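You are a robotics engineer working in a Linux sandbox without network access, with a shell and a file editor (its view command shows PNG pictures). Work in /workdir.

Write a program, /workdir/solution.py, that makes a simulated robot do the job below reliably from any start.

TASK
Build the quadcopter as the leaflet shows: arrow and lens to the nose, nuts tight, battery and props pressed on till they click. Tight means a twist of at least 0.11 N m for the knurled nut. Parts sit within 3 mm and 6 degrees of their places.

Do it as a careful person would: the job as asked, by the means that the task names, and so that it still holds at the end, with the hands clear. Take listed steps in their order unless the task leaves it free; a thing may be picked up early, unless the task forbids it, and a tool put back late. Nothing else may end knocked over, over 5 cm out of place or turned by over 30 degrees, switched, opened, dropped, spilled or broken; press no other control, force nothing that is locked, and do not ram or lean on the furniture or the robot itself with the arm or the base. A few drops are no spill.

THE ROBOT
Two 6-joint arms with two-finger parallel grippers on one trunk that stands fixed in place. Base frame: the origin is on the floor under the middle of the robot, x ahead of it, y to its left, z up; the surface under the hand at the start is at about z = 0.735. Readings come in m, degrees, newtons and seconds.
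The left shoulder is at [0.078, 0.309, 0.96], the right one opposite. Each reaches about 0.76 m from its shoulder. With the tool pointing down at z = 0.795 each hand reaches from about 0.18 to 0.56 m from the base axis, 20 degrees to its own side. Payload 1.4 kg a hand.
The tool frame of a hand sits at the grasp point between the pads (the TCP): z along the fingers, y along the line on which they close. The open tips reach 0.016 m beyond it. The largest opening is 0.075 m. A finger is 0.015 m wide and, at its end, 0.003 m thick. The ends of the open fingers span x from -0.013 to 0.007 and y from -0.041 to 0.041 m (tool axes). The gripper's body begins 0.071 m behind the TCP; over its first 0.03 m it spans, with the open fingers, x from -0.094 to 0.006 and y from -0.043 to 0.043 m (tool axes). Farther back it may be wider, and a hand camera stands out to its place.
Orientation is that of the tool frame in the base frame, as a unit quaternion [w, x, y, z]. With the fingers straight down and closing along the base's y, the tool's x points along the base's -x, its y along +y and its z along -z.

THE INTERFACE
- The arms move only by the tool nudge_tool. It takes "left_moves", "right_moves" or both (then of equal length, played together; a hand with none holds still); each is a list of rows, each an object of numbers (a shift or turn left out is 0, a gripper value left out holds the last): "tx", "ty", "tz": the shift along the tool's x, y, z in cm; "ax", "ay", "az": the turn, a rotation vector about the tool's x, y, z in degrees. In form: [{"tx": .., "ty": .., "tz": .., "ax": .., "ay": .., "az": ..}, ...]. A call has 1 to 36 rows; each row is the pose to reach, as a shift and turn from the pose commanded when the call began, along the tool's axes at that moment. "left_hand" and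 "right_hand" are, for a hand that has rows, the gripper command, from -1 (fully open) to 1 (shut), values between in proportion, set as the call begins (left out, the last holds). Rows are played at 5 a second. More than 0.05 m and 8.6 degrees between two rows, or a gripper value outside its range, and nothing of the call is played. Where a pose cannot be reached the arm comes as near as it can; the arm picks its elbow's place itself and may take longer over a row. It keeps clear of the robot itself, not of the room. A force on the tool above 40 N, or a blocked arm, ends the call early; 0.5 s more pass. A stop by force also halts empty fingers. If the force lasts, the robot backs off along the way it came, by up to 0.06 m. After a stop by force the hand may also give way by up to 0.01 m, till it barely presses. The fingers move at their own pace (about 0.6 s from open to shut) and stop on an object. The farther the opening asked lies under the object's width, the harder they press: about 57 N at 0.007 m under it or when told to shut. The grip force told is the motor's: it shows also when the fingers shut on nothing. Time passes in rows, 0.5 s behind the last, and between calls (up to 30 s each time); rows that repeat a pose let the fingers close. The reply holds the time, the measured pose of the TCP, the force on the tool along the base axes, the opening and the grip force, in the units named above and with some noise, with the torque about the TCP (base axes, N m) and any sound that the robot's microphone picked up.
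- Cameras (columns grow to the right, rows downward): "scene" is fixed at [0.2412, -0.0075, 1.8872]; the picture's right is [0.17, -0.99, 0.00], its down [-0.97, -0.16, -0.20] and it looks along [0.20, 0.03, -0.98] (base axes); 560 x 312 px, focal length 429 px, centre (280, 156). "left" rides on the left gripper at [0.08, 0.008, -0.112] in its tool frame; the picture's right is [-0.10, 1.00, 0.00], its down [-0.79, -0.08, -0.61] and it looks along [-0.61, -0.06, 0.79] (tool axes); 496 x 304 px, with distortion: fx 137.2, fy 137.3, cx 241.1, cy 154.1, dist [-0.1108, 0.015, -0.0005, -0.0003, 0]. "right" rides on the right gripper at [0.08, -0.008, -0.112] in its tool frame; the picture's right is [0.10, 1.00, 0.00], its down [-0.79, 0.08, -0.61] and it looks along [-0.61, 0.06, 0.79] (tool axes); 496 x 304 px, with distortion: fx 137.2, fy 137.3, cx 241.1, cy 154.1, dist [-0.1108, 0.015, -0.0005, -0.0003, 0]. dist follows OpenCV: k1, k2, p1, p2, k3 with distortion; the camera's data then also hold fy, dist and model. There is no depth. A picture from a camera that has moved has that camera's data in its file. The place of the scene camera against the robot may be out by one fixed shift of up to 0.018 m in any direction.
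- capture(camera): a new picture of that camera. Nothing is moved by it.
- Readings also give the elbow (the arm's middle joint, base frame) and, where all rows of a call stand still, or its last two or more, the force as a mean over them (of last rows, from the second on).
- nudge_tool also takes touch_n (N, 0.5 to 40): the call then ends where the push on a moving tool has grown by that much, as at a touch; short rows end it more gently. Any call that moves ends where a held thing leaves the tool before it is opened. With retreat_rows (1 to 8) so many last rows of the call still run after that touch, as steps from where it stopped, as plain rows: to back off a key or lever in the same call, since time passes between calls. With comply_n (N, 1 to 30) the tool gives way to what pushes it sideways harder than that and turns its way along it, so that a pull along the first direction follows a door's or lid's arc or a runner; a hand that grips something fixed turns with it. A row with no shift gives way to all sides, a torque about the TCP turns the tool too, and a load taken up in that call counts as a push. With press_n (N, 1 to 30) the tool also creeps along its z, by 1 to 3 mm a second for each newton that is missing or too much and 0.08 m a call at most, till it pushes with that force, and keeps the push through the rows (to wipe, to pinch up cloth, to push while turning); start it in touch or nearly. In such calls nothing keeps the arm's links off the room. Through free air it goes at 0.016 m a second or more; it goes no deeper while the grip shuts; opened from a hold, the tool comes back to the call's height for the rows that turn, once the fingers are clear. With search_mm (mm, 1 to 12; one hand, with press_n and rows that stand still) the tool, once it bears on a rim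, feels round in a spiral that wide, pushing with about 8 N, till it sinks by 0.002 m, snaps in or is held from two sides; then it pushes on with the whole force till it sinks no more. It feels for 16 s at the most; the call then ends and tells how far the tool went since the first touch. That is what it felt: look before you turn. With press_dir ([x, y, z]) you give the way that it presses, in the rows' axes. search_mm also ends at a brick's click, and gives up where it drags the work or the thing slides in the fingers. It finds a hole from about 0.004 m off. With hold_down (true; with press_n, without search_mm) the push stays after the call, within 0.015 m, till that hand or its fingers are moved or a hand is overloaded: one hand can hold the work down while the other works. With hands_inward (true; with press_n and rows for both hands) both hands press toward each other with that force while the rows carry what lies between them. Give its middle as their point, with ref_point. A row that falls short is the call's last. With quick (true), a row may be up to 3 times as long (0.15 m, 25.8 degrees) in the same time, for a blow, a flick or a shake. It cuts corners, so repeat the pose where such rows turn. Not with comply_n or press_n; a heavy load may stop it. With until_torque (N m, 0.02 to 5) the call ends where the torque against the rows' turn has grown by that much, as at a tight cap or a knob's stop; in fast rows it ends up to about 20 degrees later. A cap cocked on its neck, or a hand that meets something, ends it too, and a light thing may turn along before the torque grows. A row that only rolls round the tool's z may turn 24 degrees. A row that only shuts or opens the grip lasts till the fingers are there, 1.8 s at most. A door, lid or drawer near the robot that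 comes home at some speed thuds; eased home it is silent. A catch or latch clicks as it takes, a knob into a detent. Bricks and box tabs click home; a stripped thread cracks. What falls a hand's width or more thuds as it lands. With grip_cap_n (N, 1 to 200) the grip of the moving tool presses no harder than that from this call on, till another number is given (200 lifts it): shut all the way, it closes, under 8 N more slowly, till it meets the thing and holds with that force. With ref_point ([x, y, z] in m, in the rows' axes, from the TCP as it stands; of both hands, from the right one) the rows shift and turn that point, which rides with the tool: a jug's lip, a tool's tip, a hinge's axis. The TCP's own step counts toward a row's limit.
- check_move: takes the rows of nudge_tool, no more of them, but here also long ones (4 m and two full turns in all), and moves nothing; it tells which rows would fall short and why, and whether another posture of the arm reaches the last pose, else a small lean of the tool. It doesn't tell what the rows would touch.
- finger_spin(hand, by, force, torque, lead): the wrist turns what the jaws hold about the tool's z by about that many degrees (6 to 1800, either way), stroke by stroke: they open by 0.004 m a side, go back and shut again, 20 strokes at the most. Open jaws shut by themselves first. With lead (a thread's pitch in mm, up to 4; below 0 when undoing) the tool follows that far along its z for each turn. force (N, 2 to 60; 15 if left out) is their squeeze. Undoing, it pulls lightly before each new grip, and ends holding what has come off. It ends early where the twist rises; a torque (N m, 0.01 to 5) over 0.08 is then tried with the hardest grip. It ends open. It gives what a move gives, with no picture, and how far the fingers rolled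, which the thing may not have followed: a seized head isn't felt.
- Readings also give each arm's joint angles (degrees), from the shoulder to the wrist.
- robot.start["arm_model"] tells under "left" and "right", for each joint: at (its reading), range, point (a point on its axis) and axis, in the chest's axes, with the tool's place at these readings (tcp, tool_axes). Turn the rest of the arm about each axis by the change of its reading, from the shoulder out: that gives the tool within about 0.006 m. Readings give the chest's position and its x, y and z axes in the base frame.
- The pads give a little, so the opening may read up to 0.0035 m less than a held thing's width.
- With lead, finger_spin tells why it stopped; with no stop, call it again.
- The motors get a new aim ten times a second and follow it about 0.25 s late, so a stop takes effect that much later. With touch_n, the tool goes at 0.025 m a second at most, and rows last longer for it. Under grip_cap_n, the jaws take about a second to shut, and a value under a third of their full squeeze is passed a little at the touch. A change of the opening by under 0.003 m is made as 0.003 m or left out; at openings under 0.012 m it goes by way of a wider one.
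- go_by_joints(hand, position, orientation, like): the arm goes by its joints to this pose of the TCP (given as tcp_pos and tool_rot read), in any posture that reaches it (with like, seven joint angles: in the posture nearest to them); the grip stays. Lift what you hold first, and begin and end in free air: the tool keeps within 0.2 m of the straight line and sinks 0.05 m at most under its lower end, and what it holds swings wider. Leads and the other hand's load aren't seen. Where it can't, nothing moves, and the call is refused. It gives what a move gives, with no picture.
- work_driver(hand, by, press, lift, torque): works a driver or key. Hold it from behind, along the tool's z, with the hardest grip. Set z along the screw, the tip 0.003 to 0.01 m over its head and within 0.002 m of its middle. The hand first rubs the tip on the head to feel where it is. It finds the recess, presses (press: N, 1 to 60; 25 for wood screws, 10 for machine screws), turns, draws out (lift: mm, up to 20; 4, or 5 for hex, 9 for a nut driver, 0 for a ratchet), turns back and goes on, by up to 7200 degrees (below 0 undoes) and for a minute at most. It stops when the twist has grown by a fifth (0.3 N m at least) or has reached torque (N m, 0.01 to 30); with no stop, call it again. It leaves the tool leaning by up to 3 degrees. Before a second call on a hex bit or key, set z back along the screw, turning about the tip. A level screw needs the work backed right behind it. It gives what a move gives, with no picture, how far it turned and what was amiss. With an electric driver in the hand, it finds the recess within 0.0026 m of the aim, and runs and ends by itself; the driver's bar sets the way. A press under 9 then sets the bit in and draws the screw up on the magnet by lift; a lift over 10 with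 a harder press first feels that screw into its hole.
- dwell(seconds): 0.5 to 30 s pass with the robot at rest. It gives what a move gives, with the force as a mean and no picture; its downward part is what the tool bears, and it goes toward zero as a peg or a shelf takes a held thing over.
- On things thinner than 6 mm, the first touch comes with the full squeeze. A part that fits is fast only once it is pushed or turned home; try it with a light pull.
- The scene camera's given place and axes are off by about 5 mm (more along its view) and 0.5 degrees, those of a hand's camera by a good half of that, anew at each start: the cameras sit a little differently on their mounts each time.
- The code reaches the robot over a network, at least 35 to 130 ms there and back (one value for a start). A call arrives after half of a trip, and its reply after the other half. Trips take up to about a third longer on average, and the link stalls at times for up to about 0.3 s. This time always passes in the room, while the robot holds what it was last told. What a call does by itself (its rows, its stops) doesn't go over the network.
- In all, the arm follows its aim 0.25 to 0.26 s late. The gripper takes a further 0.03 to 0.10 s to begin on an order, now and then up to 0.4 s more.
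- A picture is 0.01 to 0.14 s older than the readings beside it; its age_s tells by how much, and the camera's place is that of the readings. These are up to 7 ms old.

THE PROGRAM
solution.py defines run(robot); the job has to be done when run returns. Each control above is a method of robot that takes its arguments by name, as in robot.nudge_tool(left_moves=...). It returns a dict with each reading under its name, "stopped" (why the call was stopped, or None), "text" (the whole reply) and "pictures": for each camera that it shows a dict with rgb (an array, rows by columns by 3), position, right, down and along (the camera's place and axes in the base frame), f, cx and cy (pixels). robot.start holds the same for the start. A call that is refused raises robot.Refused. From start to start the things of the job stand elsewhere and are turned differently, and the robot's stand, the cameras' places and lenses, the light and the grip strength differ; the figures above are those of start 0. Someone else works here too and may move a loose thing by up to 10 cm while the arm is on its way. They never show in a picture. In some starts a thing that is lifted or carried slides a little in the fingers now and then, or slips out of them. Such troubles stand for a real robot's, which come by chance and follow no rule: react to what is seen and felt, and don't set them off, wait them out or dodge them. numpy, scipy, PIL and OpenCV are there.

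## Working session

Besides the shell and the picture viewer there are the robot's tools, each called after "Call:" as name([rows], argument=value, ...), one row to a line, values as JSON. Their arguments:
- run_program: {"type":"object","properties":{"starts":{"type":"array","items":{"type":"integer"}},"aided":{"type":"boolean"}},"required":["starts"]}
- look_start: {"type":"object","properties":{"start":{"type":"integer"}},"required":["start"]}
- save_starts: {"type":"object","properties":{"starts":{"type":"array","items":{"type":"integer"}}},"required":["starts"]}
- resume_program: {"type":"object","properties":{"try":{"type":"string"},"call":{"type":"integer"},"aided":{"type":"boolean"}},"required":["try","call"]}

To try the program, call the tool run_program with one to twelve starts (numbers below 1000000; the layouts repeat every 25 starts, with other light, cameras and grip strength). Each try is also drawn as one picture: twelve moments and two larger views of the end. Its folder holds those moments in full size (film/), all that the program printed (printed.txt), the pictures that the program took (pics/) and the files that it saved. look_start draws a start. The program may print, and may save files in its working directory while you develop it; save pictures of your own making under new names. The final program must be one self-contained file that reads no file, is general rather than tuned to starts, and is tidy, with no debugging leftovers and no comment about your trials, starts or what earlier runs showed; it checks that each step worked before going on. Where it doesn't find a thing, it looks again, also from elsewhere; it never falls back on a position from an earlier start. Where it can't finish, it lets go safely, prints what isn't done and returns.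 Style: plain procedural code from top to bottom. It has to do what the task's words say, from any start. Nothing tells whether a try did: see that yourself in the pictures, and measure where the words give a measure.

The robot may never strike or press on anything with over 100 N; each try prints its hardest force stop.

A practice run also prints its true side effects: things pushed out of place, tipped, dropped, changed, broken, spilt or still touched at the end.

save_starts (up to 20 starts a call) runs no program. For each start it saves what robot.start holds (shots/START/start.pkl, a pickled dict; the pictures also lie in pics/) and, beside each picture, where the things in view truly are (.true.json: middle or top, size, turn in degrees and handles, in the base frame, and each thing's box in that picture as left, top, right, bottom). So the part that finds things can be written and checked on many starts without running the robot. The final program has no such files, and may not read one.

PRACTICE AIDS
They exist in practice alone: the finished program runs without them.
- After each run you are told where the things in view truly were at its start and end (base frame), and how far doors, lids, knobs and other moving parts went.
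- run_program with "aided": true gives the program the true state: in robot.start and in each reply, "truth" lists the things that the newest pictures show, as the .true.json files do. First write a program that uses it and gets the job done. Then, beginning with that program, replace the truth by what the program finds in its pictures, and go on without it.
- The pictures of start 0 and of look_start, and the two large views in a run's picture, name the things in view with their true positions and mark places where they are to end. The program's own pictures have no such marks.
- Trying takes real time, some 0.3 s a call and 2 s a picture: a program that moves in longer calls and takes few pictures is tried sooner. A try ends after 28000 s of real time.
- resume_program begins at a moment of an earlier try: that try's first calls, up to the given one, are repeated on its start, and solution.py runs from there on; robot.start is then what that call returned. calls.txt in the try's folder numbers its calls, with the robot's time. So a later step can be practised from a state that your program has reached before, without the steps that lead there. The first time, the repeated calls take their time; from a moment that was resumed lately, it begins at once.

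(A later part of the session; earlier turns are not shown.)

```bash
cd /workdir && ls && wc -l src/* exp/*
```

```text
MS.pkl
__pycache__
ba.py
ba28.pkl
ba28.py
baf.py
base.py
calib.py
dev.py
dim.json
dim_new.json
dims.py
ex1.py
ex2.py
ex3.py
exp
gridloc.py
kin.py
look.py
mk.sh
pics
plot.py
poses28.pkl
runs
shots
solution.py
src
start0
survey28.pkl
t.py
t2.py
tr.py
up.py
v
   75 src/a_math.py
   95 src/b_solid.py
  102 src/c_parts.py
  110 src/d_cam.py
   72 src/e_arm.py
  159 src/f_belief.py
  142 src/g_see.py
  120 src/h_room.py
  172 src/i_move.py
  176 src/j_find.py
   45 exp/c1.py
   31 exp/harness.py
    6 exp/s1.py
 1305 total
```

```bash
cd /workdir && cat src/a_math.py src/b_solid.py src/c_parts.py
```

```text
import copy

import cv2
import numpy as np
from scipy import fft
from scipy.optimize import linprog
from scipy.spatial.transform import Rotation

# ---------------------------------------------------------------- poses

MM = 0.001
UP = np.array([0.0, 0.0, 1.0])


def unit(v):
    v = np.asarray(v, float)
    return v / (np.linalg.norm(v, axis=-1, keepdims=True) + 1e-12)


def turn(axis, degrees):
    """Rotation matrices about a coordinate axis (0, 1 or 2)."""
    a = np.radians(np.asarray(degrees, float))
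    R = np.zeros(a.shape + (3, 3))
    i, j = (axis + 1) % 3, (axis + 2) % 3
    R[..., axis, axis] = 1
    R[..., i, i] = R[..., j, j] = np.cos(a)
    R[..., j, i] = np.sin(a)
    R[..., i, j] = -np.sin(a)
    return R


def pose(p=(0, 0, 0), R=np.eye(3)):
    p, R = np.asarray(p, float), np.asarray(R, float)
    T = np.zeros(np.broadcast_shapes(p.shape[:-1], R.shape[:-2]) + (4, 4))
    T[..., :3, :3], T[..., :3, 3], T[..., 3, 3] = R, p, 1
    return T


def inverse(T):
    R = np.swapaxes(T[..., :3, :3], -1, -2)
    return pose(-(R @ T[..., :3, 3:])[..., 0], R)


def carry(T, points):
    """Points (n, 3) moved by one pose or by a stack of poses."""
    return points @ np.swapaxes(T[..., :3, :3], -1, -2) + T[..., None, :3, 3]


def shifted(T, step):
    return pose(T[..., :3, 3] + step, T[..., :3, :3])


def nudged(T, twist):
    """T shifted and turned about its own origin, both in the outer axes."""
    return pose(T[:3, 3] + twist[:3], Rotation.from_rotvec(twist[3:]).as_matrix() @ T[:3, :3])


def twist_between(A, B):
    return np.r_[B[:3, 3] - A[:3, 3], Rotation.from_matrix(B[:3, :3] @ A[:3, :3].T).as_rotvec()]


def gap_between(A, B):
    """Distance in mm and angle in degrees."""
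    twist = twist_between(A, B)
    return np.linalg.norm(twist[:3]) / MM, np.degrees(np.linalg.norm(twist[3:]))


def heading(v):
    return np.degrees(np.arctan2(v[..., 1], v[..., 0]))


def lean(T):
    return np.degrees(np.arccos(np.clip(T[..., 2, 2], -1, 1)))


# ---------------------------------------------------------------- shapes made of convex solids

COLOURS = {
    'mat': (1, 1, 1), 'wood': (1.15, .94, .65), 'cork': (1.15, .81, .48), 'dark': (.3, .3, .3), 'grey': (.5, .5, .5),
    'silver': (.9, .9, .9), 'white': (1.15, 1.15, 1.15), 'purple': (.36, .2, .5), 'red': (1.05, .3, .25),
    'blue': (.3, .5, .9), 'yellow': (.8, .62, .15), 'brass': (.65, .5, .17), 'teal': (.22, .52, .5),
    'green': (.23, .48, .21), 'orange': (1.25, .65, .24), 'hand': (.3, .3, .3), 'none': (1, 1, 1)}
COLOUR_ID = {name: i for i, name in enumerate(COLOURS)}
PALETTE = np.array(list(COLOURS.values()), float)


def loft(colour, low, z0, high, z1, at=np.eye(4)):
    """A convex solid between two outlines (mm, anticlockwise)."""
    low, high = np.array(low, float), np.array(high, float)
    points = np.r_[np.c_[low, np.full(len(low), z0)], np.c_[high, np.full(len(high), z1)]]
    return colour, carry(at, points) * MM


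def slab(colour, outline, z0, z1, at=np.eye(4)):
    return loft(colour, outline, z0, outline, z1, at)


def oblong(x0, x1, y0, y1):
    return [(x0, y0), (x1, y0), (x1, y1), (x0, y1)]


def mirrored(half):
    """An outline from its half at positive y, given with x rising."""
    return [(x, -y) for x, y in half] + [(x, y) for x, y in half[::-1]]


def ring(x, y, r, n=16):
    a = np.arange(n) * 2 * np.pi / n
    r = r / np.cos(np.pi / n) ** (2 / 3)
    return np.c_[x + r * np.cos(a), y + r * np.sin(a)]


def rod(colour, x, y, r, z0, z1, top=None, at=np.eye(4)):
    n = 16 if r > 3 else 8
    return loft(colour, ring(x, y, r, n), z0, ring(x, y, top or r, n), z1, at)


def make_shape(solids):
    """Corner points, face planes and edges of a list of solids."""
    planes = np.zeros((len(solids), 18, 4))
    planes[..., 3] = -1
    edges, spans, count = [], [], 0
    for s, (_, v) in enumerate(solids):
        n = len(v) // 2
        for f, face in enumerate([[i, (i + 1) % n, n + (i + 1) % n, n + i] for i in range(n)]
                                 + [list(range(n)), list(range(n, 2 * n))]):
            centre = v[face].mean(0)
            normal = unit(np.cross(v[face] - centre, np.roll(v[face], -1, 0) - centre).sum(0) * 1e6)
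            normal *= np.sign(normal @ (centre - v.mean(0)))
            planes[s, f] = np.r_[normal, -normal @ centre]
        for i in range(n):
            j = (i + 1) % n
            edges += [(count + a, count + b, s, f, g) for a, b, f, g in
                      ((i, j, i, n), (n + i, n + j, i, n + 1), (j, n + j, i, j))]
        spans.append(slice(count, count + 2 * n))
        count += 2 * n
    points = np.concatenate([v for _, v in solids])
    centres = np.array([v.mean(0) for _, v in solids])
    middle = (points.min(0) + points.max(0)) / 2
    return {'points': points, 'planes': planes, 'edges': np.array(edges), 'centres': centres, 'spans': spans,
            'radii': np.array([np.linalg.norm(v - v.mean(0), axis=1).max() for _, v in solids]),
            'colour': np.array([COLOUR_ID[c] for c, _ in solids]),
            'middle': middle, 'radius': np.linalg.norm(points - middle, axis=1).max()}


def cast(scene, origin, rays):
    """For unit rays: distance to the first solid met, its thing's number in the scene, its number and colour."""
    depth = np.full(len(rays), 9.0)
    thing, solid = np.full(len(rays), -1), np.full(len(rays), -1)
    colour = np.full(len(rays), COLOUR_ID['none'])
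    for k, (shape, T) in enumerate(scene):
        o, d = (origin - T[:3, 3]) @ T[:3, :3], rays @ T[:3, :3]
        to = shape['middle'] - o
        near = np.nonzero(to @ to - np.maximum(d @ to, 0) ** 2 < shape['radius'] ** 2)[0]
        to = shape['centres'] - o
        i, s = np.nonzero((to * to).sum(1) - np.maximum(d[near] @ to.T, 0) ** 2 < shape['radii'] ** 2)
        if not len(i):
            continue
        i, planes = near[i], shape['planes']
        height = (planes[..., :3] @ o + planes[..., 3])[s]
        slope = np.einsum('nfk,nk->nf', planes[s, :, :3], d[i]) + 1e-12
        t = -height / slope
        enter, leave = np.where(slope < 0, t, 0).max(1), np.where(slope > 0, t, 9).min(1)
        hit = np.nonzero((enter < leave) & (enter > 0) & (enter < depth[i]))[0]
        hit = hit[np.argsort(-enter[hit])]
        i, s = i[hit], s[hit]
        depth[i], thing[i], solid[i], colour[i] = enter[hit], k, s, shape['colour'][s]
    return depth, thing, solid, colour


# ---------------------------------------------------------------- the kit, measured in mm

QUARTERS = [pose(R=turn(2, a)) for a in (0, 90, 180, 270)]
STUD, POST, MOTOR = 29, 15.25, 95
STUD_TOP, POST_TOP, SHAFT_TOP = 49.5, 30.5, 34
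ARM_LENGTH, HOLE_PITCH = 93.35, 19.43


def bevelled(colour, x, y, height, c):
    wide = mirrored([(-x, y - c), (c - x, y), (x - c, y), (x, y - c)])
    narrow = mirrored([(c - x, y - c - .01), (c - x + .01, y - c), (x - c - .01, y - c), (x - c, y - c - .01)])
    return [loft(colour, narrow, 0, wide, c), slab(colour, wide, c, height - c),
            loft(colour, wide, height - c, narrow, height)]


def board_solids():
    """The project board; its frame has the origin under the quadcopter's middle, x to the tail and z up."""
    solids = [slab('mat', oblong(-213.3, 173.3, -448, 448), -1, 0),
              slab('wood', oblong(-213.3, 173.3, -448, 448), -12, -1)]
    solids += [rod('cork', MOTOR, MOTOR, 12.5, 0, 3, at=Q) for Q in QUARTERS]
    return solids + [slab('dark', oblong(x - 20, x + 20, 180, 220), 0, 5.5) for x in (-45, 40)]


def frame_solids():
    mast = pose((58.4, 0, 10.4), turn(1, 28))
    solids = [slab('dark', mirrored([(-44, 20), (-37, 37), (37, 37), (44, 18)]), 0, 3),
              slab('dark', mirrored([(43.99, 18), (67, 11.7)]), 0, 3),
              slab('dark', mirrored([(-77, 11), (-70, 17), (-43.99, 20)]), 0, 3),
              slab('purple', oblong(53, 63.8, -6.7, 6.7), 3, 10.4),
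              rod('dark', 0, 0, 1.5, 0, 31.7, at=mast), rod('red', 0, 0, 5.6, 31.7, 48.2, at=mast)]
    solids += [slab('grey', oblong(*tab), 0, 4.5) for tab in
               ((-15, 15, 37.6, 47.4), (-15, 15, -47.4, -37.6), (67.5, 76.7, -12, 12), (-86.7, -77.5, -12, 12))]
    for Q in QUARTERS:
        solids += [slab('purple', oblong(10.7, 12.8, -12.8, 12.8), 3, 9.3, pose((-59, 0, 0)) @ Q),
                   rod('silver', STUD, STUD, 2.4, 3, STUD_TOP, at=Q), rod('silver', POST, POST, 1.5, 3, POST_TOP, at=Q)]
    return solids


def arm_solids():
    return [slab('dark', mirrored([(-28.6, 5), (-25, 8), (71.6, 8)]), 0, 5),
            slab('dark', mirrored([(71.59, 8), (86.7, 14), (ARM_LENGTH, 14)]), 0, 5),
            rod('dark', ARM_LENGTH, 0, 14, 0, 9.6), rod('purple', ARM_LENGTH, 0, 13.8, 9.6, 23.3),
            rod('silver', ARM_LENGTH, 0, 2.5, 23.3, SHAFT_TOP - 3)]


def clamp_solids():
    solids = [slab('silver', oblong(-23, 23, -23, 23), 0, 3), rod('dark', 0, 0, 3.8, 3, 3.05)]
    for Q in QUARTERS:
        solids += [slab('silver', [(13.5, 22.99), (22.99, 13.5), (35.5, 26), (35.5, 35.5), (26, 35.5)], 0, 3, Q),
                   rod('dark', STUD, STUD, 2.55, 3, 3.05, at=Q), rod('dark', POST, POST, 1.8, 3, 3.05, at=Q)]
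    return solids


def circuit_solids(colour, half):
    return [slab(colour, oblong(-half, half, -half, half), 2.7, 4.5)] + [
        rod('white', POST, POST, 3.5, z0, z1, at=Q) for Q in QUARTERS for z0, z1 in ((0, 2.7), (4.5, 8))]


def deck_solids():
    solids = [slab('dark', mirrored(half), 26, 29) for half in (
        [(-16.01, 22), (16.01, 22)], [(-40, 19), (-36, 36), (-23, 36), (-16, 22)],
        [(16, 22), (23, 36), (36, 36), (44, 16)], [(-70, 13), (-39.99, 19)])]
    solids += [rod('purple', STUD, STUD, 5, 0, 26, at=Q) for Q in QUARTERS]
    for Q in QUARTERS[::2]:
        solids += [slab('purple', oblong(-13.9, 13.9, 16.8, 19), 29, 38, Q),
                   slab('purple', oblong(37, 39.3, -9.6, 9.6), 29, 33.8, Q)]
    return solids


def prop_solids(colour, pitch):
    return [rod('dark', 0, 0, 7.2, 0, 12.5), rod('dark', 0, 0, 7.2, 12.5, 17, 5.9), rod('dark', 0, 0, 5.9, 17, 20, 2.2)
            ] + [slab(colour, ring(0, 0, 1) * [31.3, 6.8], -.6, .6, Q @ pose((31.9, 0, 4.9), turn(0, pitch)))
                 for Q in QUARTERS[::2]]


def finger_solids(opening):
    sections = [(16, -4.5, 5.8, .6, 3.2), (0, -13.5, 7.4, -.6, 4.4), (-20, -24, 10.6, -1.1, 6), (-40, -38, 8, .1, 17.5)]
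    solids = [slab('hand', oblong(-94, 14, -55, 55), -150, -56)]
    for s in (1, -1):
        outlines = [(oblong(x0, x1, *sorted(s * (opening / MM / 2 + y) for y in ys)), z) for z, x0, x1, *ys in sections]
        solids += [loft('dark', *outlines[i + 1], *outlines[i]) for i in range(2)]
        solids += [loft('hand', *outlines[3], *outlines[2]), loft(
            'hand', oblong(-50, 10, *sorted(s * (opening / MM / 2 + y) for y in (0, 29))), -60, *outlines[3])]
    return solids


SHAPES = {kind: make_shape(solids) for kind, solids in {
    'board': board_solids(),
    'table': [slab('wood', oblong(-230, 400, -600, 600), -40, -12)],
    'frame': frame_solids(),
    'arm': arm_solids(),
    'clamp': clamp_solids(),
    'driver': circuit_solids('blue', 22) + [slab('dark', oblong(-10.7, 10.7, -10.7, 10.7), 4.5, 7.1)],
    'camera': bevelled('yellow', 10, 10, 23, 1.5) + [rod('dark', 0, 0, 5.8, 10, 21, at=pose((0, 0, 15), turn(1, -90)))],
    'autopilot': circuit_solids('red', 20.5) + [
        slab('dark', oblong(5.5, 14.3, -5.4, 5.4), 4.5, 6), slab('white', oblong(-2.01, 2.9, -3.1, 3.1), 4.5, 4.6),
        slab('white', mirrored([(-12.4, .05), (-2, 8.3)]), 4.5, 4.6)],
    'deck': deck_solids(),
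    'nut': [rod('brass', 0, 0, 8.25, 0, 11), rod('brass', 0, 0, 8.25, 11, 12, 7.25), rod('dark', 0, 0, 2.6, 12, 12.05)],
    'battery': bevelled('teal', 36, 16, 28, 3),
    'green prop': prop_solids('green', -17.7),
    'orange prop': prop_solids('orange', 17.7)}.items()}
```

```bash
cd /workdir && cat src/d_cam.py src/e_arm.py src/f_belief.py
```

```text
# ---------------------------------------------------------------- pictures

def make_view(picture):
    axes = np.array([picture['right'], picture['down'], picture['along']], float).T
    return {'T': pose(picture['position'], Rotation.from_matrix(axes).as_matrix()),
            'f': np.array([picture['f'], picture.get('fy', picture['f'])]),
            'c': np.array([picture['cx'], picture['cy']]),
            'dist': np.array(picture.get('dist', [0] * 5), float),
            'image': np.asarray(picture['rgb'], np.float32) / 180}


def project(view, points):
    """Pixel places of points; those behind the camera land far outside."""
    X = (points - view['T'][:3, 3]) @ view['T'][:3, :3]
    z = np.maximum(X[..., 2], 0.2 * np.hypot(X[..., 0], X[..., 1]) + 1e-9)
    x, y = X[..., 0] / z, X[..., 1] / z
    k1, k2, p1, p2, k3 = view['dist']
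    r = x * x + y * y
    g = 1 + r * (k1 + r * (k2 + r * k3))
    return np.stack([x * g + 2 * p1 * x * y + p2 * (r + 2 * x * x),
                     y * g + p1 * (r + 2 * y * y) + 2 * p2 * x * y], -1) * view['f'] + view['c']


def rays_through(view, pixels):
    K = np.array([[view['f'][0], 0, view['c'][0]], [0, view['f'][1], view['c'][1]], [0, 0, 1]])
    flat = cv2.undistortPointsIter(np.asarray(pixels, float).reshape(-1, 1, 2), K, view['dist'], None, None,
                                   (cv2.TERM_CRITERIA_COUNT, 25, 0))[:, 0]
    return unit(np.c_[flat, np.ones(len(flat))]) @ view['T'][:3, :3].T


def in_picture(view, pixels, border=2):
    rows, columns = view['image'].shape[:2]
    return ((pixels >= border) & (pixels <= np.array([columns, rows]) - 1 - border)).all(-1)


def sample(image, pixels):
    """Values of an image at pixel places of shape (n, m, 2)."""
    pixels = pixels.astype(np.float32)
    return cv2.remap(image, pixels[..., 0], pixels[..., 1], cv2.INTER_LINEAR, borderMode=cv2.BORDER_REPLICATE)


def pixel_slopes(view, points, normals):
    """How far the pictured points move along the normals for each metre along x, y and z."""
    steps = project(view, points[:, None] + np.r_[np.zeros((1, 3)), np.eye(3) * 1e-5])
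    return np.einsum('nkp,np->nk', steps[:, 1:] - steps[:, :1], normals) / 1e-5


def outline_samples(view, scene, wanted):
    """Points on the visible outlines of the wanted things, with the colours on both sides."""
    eye, found = view['T'][:3, 3], []
    for k in wanted:
        shape, T = scene[k]
        a, b, s, f, g = shape['edges'].T
        o = (eye - T[:3, 3]) @ T[:3, :3]
        facing = shape['planes'][..., :3] @ o + shape['planes'][..., 3] > 0
        edge = np.nonzero(facing[s, f] != facing[s, g])[0]
        A, B = shape['points'][a[edge]], shape['points'][b[edge]]
        length = np.linalg.norm(B - A, axis=1)
        closest = A + (B - A) * np.clip(((o - A) * (B - A)).sum(1) / (length ** 2 + 1e-12), 0, 1)[:, None]
        count = np.ceil(length / np.linalg.norm(closest - o, axis=1) * view['f'][0] / 2).clip(1, 250).astype(int)
        i = np.repeat(np.arange(len(edge)), count)
        t = (np.arange(len(i)) - np.repeat(np.cumsum(count) - count, count) + 0.5) / count[i]
        local, step = A[i] + (B - A)[i] * t[:, None], (B - A)[i] / count[i, None]
        found.append(np.c_[np.full(len(i), k), s[edge][i], edge[i], t, local, carry(T, local), step @ T[:3, :3].T])
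    found = np.concatenate(found)
    found = found[in_picture(view, project(view, found[:, 7:10]), 3)]
    if not len(found):
        return None
    thing, solid, world = found[:, 0].astype(int), found[:, 1].astype(int), found[:, 7:10]
    pixel = project(view, world)
    along = (project(view, world + found[:, 10:] * 0.01) - pixel) * 100
    normal = unit(along)[:, ::-1] * [-1, 1]
    rays = rays_through(view, np.r_[pixel + 0.15 * normal, pixel - 0.15 * normal])
    depth, met, met_solid, colour = (v.reshape(2, -1) for v in cast(scene, eye, rays))
    own = (met == thing) & (met_solid == solid)
    inner, n = own[1].astype(int), np.arange(len(thing))
    normal *= (2 * inner - 1)[:, None]
    inside, outside = colour[inner, n], colour[1 - inner, n]
    keep = (own[0] != own[1]) & (inside != outside)
    for c in ('hand', 'none'):
        keep &= (outside != COLOUR_ID[c]) & (inside != COLOUR_ID[c])
    samples = {'thing': thing, 'solid': solid, 'edge': found[:, 2].astype(int), 't': found[:, 3],
               'local': found[:, 4:7], 'world': world, 'pixel': pixel, 'normal': normal, 'inside': inside,
               'outside': outside, 'weight': np.minimum(np.linalg.norm(along, axis=1) / 2, 1)}
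    return {key: value[keep] for key, value in samples.items()} if keep.any() else None


def find_edges(view, samples, reach):
    """The three best edges across each outline sample: their offsets in pixels and their merits."""
    offsets = np.arange(-reach - 2, reach + 2.1, 0.5)
    normal = samples['normal']
    line = samples['pixel'][:, None] + normal[:, None] * offsets[:, None]
    side = normal[:, None, ::-1] * [-0.8, 0.8]
    profile = sum(sample(view['image'], line + k * side) for k in (-1, 0, 1)) / 3
    a, b = PALETTE[samples['inside']], PALETTE[samples['outside']]
    contrast = b - a
    contrast -= 0.6 * contrast.mean(1, keepdims=True)
    unsure = np.isin(samples['inside'], COLOUR_ID['silver']) | np.isin(samples['outside'], COLOUR_ID['silver'])
    unsure &= np.ptp(contrast, axis=1) < 0.05
    level = np.einsum('nmk,nk->nm', profile, unit(contrast))
    slope = (level[:, 4:] - level[:, :-4]) / 2 + level[:, 3:-1] - level[:, 1:-3]
    slope[unsure] = abs(slope[unsure])
    before, middle, after = slope[:, 1:-3], slope[:, 2:-2], slope[:, 3:-1]
    fine = np.clip((before - after) / np.minimum(before - 2 * middle + after, -1e-6), -1, 1) / 4
    merit = middle ** 2 / (middle ** 2 + 0.2 ** 2) * ((middle >= before) & (middle > after) & (middle > 0.05))
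    merit *= in_picture(view, line[:, 4:-4], 2)
    best = np.argsort(-merit, axis=1)[:, :3]
    return np.take_along_axis(offsets[4:-4] + fine, best, 1), np.take_along_axis(merit, best, 1)


# ---------------------------------------------------------------- the arms' geometry

SIDE = {'left': 1, 'right': -1}
JOINTS = [0, 1, 3, 4, 5, 6]
LOWEST = np.array([-100, -60, 29, -85, 18, -116.0])
HIGHEST = np.array([100, 114, 160, 85, 162, 116.0])
UPPER_ARM, FOREARM, ELBOW_STEP, WRIST_LINK = 0.264, 0.245, 0.06, 0.074
WRIST_IN_TOOL = np.array([-0.044, 0, -0.1663])
DOWN = np.diag([-1.0, 1, -1])


def shoulder(hand):
    return np.array([0.06, 0.3 * SIDE[hand], 0.96])


def chain(hand, q):
    """For joint angles in degrees: a point on each joint's axis, the axes, and the tool's pose (base frame)."""
    s, q = SIDE[hand], np.moveaxis(np.asarray(q, float), -1, 0)
    R1 = turn(2, -s * q[0])
    R2, R3, R4 = (R1 @ turn(1, a) for a in (q[1], q[1] + q[2] - 90, q[1] + q[2] + q[3] - 180))
    R6 = R4 @ turn(0, s * (q[4] - 90)) @ turn(2, s * q[5]) @ DOWN
    p2 = shoulder(hand) + 0.02 * R1[..., 0]
    p3 = p2 + UPPER_ARM * R2[..., 2]
    p4 = p3 + R3 @ [FOREARM, 0, ELBOW_STEP]
    p5 = p4 - WRIST_LINK * R4[..., 2]
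    points = np.stack([p2 - 0.02 * R1[..., 0], p2, p3, p4, p5, p5], -2)
    axes = np.stack([-s * R1[..., 2], R1[..., 1], R1[..., 1], R1[..., 1], s * R4[..., 0], -s * R6[..., 2]], -2)
    return points, axes, pose(p5 - R6 @ WRIST_IN_TOOL, R6)


def tool_at(hand, q):
    return chain(hand, q)[2]


def joint_slopes(hand, q, point=None):
    """How a point of the tool (its TCP if none is given) shifts and turns for each degree of each joint."""
    points, axes, T = chain(hand, q)
    point = T[:3, 3] if point is None else point
    return np.radians(np.c_[np.cross(axes, point - points), axes]).T


def joints_for(hand, T):
    """Joint angles for tool poses; one out of reach gets a stretched elbow."""
    s, R = SIDE[hand], T[..., :3, :3]
    wrist = T[..., :3, 3] + R @ WRIST_IN_TOOL - shoulder(hand)
    swing = heading(wrist)
    R = turn(2, -swing) @ R @ DOWN
    pitch = np.arctan2(R[..., 0, 2], R[..., 2, 2])
    pitch -= 2 * np.pi * (pitch > 2)
    side = -np.arcsin(np.clip(R[..., 1, 2], -1, 1))
    roll = np.arctan2(R[..., 1, 0], R[..., 1, 1])
    x = np.hypot(wrist[..., 0], wrist[..., 1]) - 0.02 + WRIST_LINK * np.sin(pitch)
    z = wrist[..., 2] + WRIST_LINK * np.cos(pitch)
    lower = np.hypot(FOREARM, ELBOW_STEP)
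    bend = np.arccos(np.clip((x * x + z * z - UPPER_ARM ** 2 - lower ** 2) / (2 * UPPER_ARM * lower), -1, 1))
    q2 = np.arctan2(x, z) - np.arctan2(lower * np.sin(bend), UPPER_ARM + lower * np.cos(bend))
    q3 = bend + np.arctan2(ELBOW_STEP, FOREARM)
    q4 = pitch - q2 - q3 + np.pi
    return np.degrees(np.stack([-s * np.radians(swing), q2, q3, q4, np.pi / 2 + s * side, s * roll], -1))


def spare(q):
    """The degrees that joint angles keep from their useful limits."""
    return np.minimum(q - LOWEST, HIGHEST - q).min(-1)


def weight_torques(hand, q):
    """About what the links' weight puts on each joint, in N m."""
    points, axes, T = chain(hand, q)
    centres = np.r_[(points[1:4] + points[2:5]) / 2, carry(T, np.array([[-0.044, 0, -0.146], [-0.035, 0, -0.095]]))]
    weights = np.outer([1.47, 0.98, 0.47, 0.4, 0.6], -9.81 * UP)
    return np.array([(np.cross(centres - points[j], weights)[max(j - 1, 0):] @ axes[j]).sum() for j in range(6)])
# ---------------------------------------------------------------- what is believed, and how surely

# One Kalman filter holds the robot's place against the board, each arm's reading errors and every part's pose.
KIT = {'frame': 1, 'arm': 4, 'clamp': 1, 'driver': 1, 'camera': 1, 'autopilot': 1, 'deck': 1, 'nut': 4, 'battery': 1,
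       'green prop': 2, 'orange prop': 2}
OFFSET, DRIFT, SAG, MOUNT, SWELL, PER_ARM = 0, 6, 12, 18, 24, 25
UNKNOWNS = 6 + 2 * PER_ARM + 6 * sum(KIT.values())
DRIFT_SPREAD = np.array([.2, .2, .2, .3, .3, .3])
WORLD, ARMS, THINGS = {}, {}, {}


def spreads(mm, degrees):
    return np.r_[np.broadcast_to(mm, 3) * MM, np.radians(np.broadcast_to(degrees, 3))]


def begin_belief(start):
    """Sets up the filter; the board is first taken to lie straight ahead."""
    WORLD.update(stand=pose((-0.53, 0, -0.747)), board=np.eye(4), reading=start, views=[])
    first = [spreads((100, 100, 3), (.3, .3, 1.5))]
    for i, hand in enumerate(SIDE):
        ARMS[hand] = {'slot': 6 + PER_ARM * i, 'errors': np.zeros(PER_ARM), 'q': read_angles(hand, start),
                      'opening': start[hand + '_opening']}
        given = inverse(tool_at(hand, ARMS[hand]['q'])) @ make_view(start['pictures'][hand])['T']
        ARMS[hand].update(given_mount=given, mount=given)
        first += [[1.5, 1.5, 1.5, 2, 2.5, 4], DRIFT_SPREAD, [0, .15, .15, .6, .6, 1], spreads(3, .5), [.25]]
    THINGS.clear()
    for kind, count in KIT.items():
        for i in range(count):
            THINGS[kind if count == 1 else f'{kind} {i + 1}'] = {
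                'kind': kind, 'slot': 6 + 2 * PER_ARM + 6 * len(THINGS), 'T': np.eye(4), 'hand': None,
                'known': False, 'placed': False}
    WORLD['spread'] = np.diag(np.concatenate(first + [np.zeros(6 * len(THINGS))]) ** 2)


def read_angles(hand, reading):
    turned = tool_at(hand, np.array(reading[hand + '_joint angles'])[JOINTS])[:3, :3]
    return joints_for(hand, pose(reading[hand + '_tcp_pos'], turned))


def angle_errors(hand, q):
    e = ARMS[hand]['errors']
    return e[OFFSET:DRIFT] + e[DRIFT:SAG] + e[SAG:MOUNT] * weight_torques(hand, q)


def tool_pose(hand, q=None):
    """Where the tool truly is in the board's frame when the joints read q."""
    q = ARMS[hand]['q'] if q is None else np.asarray(q)
    return WORLD['stand'] @ tool_at(hand, q + angle_errors(hand, q.reshape(-1, 6).mean(0)))


def readings_for(hand, T):
    """What the joints read when the tool truly is at T; for a stack of poses, roughly."""
    q = joints_for(hand, inverse(WORLD['stand']) @ T)
    if q.ndim > 1:
        return q - angle_errors(hand, np.array([0, 55, 80, 20, 90, 0.0]))
    return q - angle_errors(hand, q - angle_errors(hand, q))


def place_of(name):
    thing = THINGS[name]
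    return tool_pose(thing['hand']) @ thing['T'] if thing['hand'] else thing['T']


def lever(origin, point):
    L = np.eye(6)
    L[:3, 3:] = np.cross(np.eye(3), point - origin).T
    return L


def both(R):
    return np.kron(np.eye(2), R)


def tool_slopes(hand, point):
    """How a point that rides with the tool shifts and turns with each unknown."""
    stand, q, slot = WORLD['stand'], ARMS[hand]['q'], ARMS[hand]['slot']
    J = both(stand[:3, :3]) @ joint_slopes(hand, q + angle_errors(hand, q), (point - stand[:3, 3]) @ stand[:3, :3])
    A = np.zeros((6, UNKNOWNS))
    A[:, :6] = lever(np.zeros(3), point)
    A[:, slot:slot + MOUNT] = np.c_[J, J, J * weight_torques(hand, q)]
    return A


def camera_slopes(hand, point):
    tool, slot = tool_pose(hand), ARMS[hand]['slot'] + MOUNT
    A = tool_slopes(hand, point)
    A[:, slot:slot + 6] = lever((tool @ ARMS[hand]['mount'])[:3, 3], point) @ both(tool[:3, :3])
    return A


def thing_slopes(name):
    hand, slot = THINGS[name]['hand'], THINGS[name]['slot']
    A = tool_slopes(hand, place_of(name)[:3, 3]) if hand else np.zeros((6, UNKNOWNS))
    A[:, slot:slot + 6] = both(tool_pose(hand)[:3, :3]) if hand else np.eye(6)
    return A


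def correct(step):
    WORLD['stand'] = nudged(np.eye(4), step[:6]) @ WORLD['stand']
    for arm in ARMS.values():
        own = step[arm['slot']:arm['slot'] + PER_ARM]
        arm['errors'] = arm['errors'] + own
        arm['mount'] = nudged(arm['mount'], own[MOUNT:SWELL])
    for thing in THINGS.values():
        thing['T'] = nudged(thing['T'], step[thing['slot']:thing['slot'] + 6])


def learn(A, surprise, spread):
    """Takes in that A times the unknowns' errors is the surprise, give or take the spread."""
    P = WORLD['spread']
    gain = np.linalg.solve(A @ P @ A.T + np.diag(np.square(spread)), A @ P).T
    P = P - gain @ A @ P
    WORLD['spread'] = (P + P.T) / 2
    correct(gain @ surprise)


def loosen(slot, spread):
    i = slot + np.arange(len(spread))
    WORLD['spread'][i, i] += np.square(spread)


def put(name, T, spread):
    """Forgets all about a thing's pose and takes it to be T in the board's frame."""
    thing, P = THINGS[name], WORLD['spread']
    thing.update(T=T, hand=None, known=True)
    P[thing['slot']:thing['slot'] + 6] = P[:, thing['slot']:thing['slot'] + 6] = 0
    loosen(thing['slot'], spread)


def hand_over(name, hand):
    """From now on the thing rides with that hand, or with none."""
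    thing, T, A = THINGS[name], place_of(name), thing_slopes(name)
    if hand:
        tool = tool_pose(hand)
        T, A = inverse(tool) @ T, both(tool[:3, :3].T) @ (A - tool_slopes(hand, T[:3, 3]))
    F = np.eye(UNKNOWNS)
    F[thing['slot']:thing['slot'] + 6] = A
    WORLD['spread'] = F @ WORLD['spread'] @ F.T
    thing.update(T=T, hand=hand)


def note_motion(hand, q):
    """Play in the gears makes the readings' errors wander as the joints turn."""
    arm = ARMS[hand]
    travel = abs(q - arm['q'])
    keep = np.exp(-(travel + 0.15 * travel.sum()) / 25)
    i = arm['slot'] + DRIFT + np.arange(6)
    WORLD['spread'][i] *= keep[:, None]
    WORLD['spread'][:, i] *= keep
    loosen(i[0], DRIFT_SPREAD * np.sqrt(1 - keep ** 2))
    arm['errors'][DRIFT:SAG] *= keep
    arm['q'] = q


def note_reading(reading):
    WORLD['reading'] = reading
    for hand, arm in ARMS.items():
        note_motion(hand, read_angles(hand, reading))
        arm['opening'] = reading[hand + '_opening']
```

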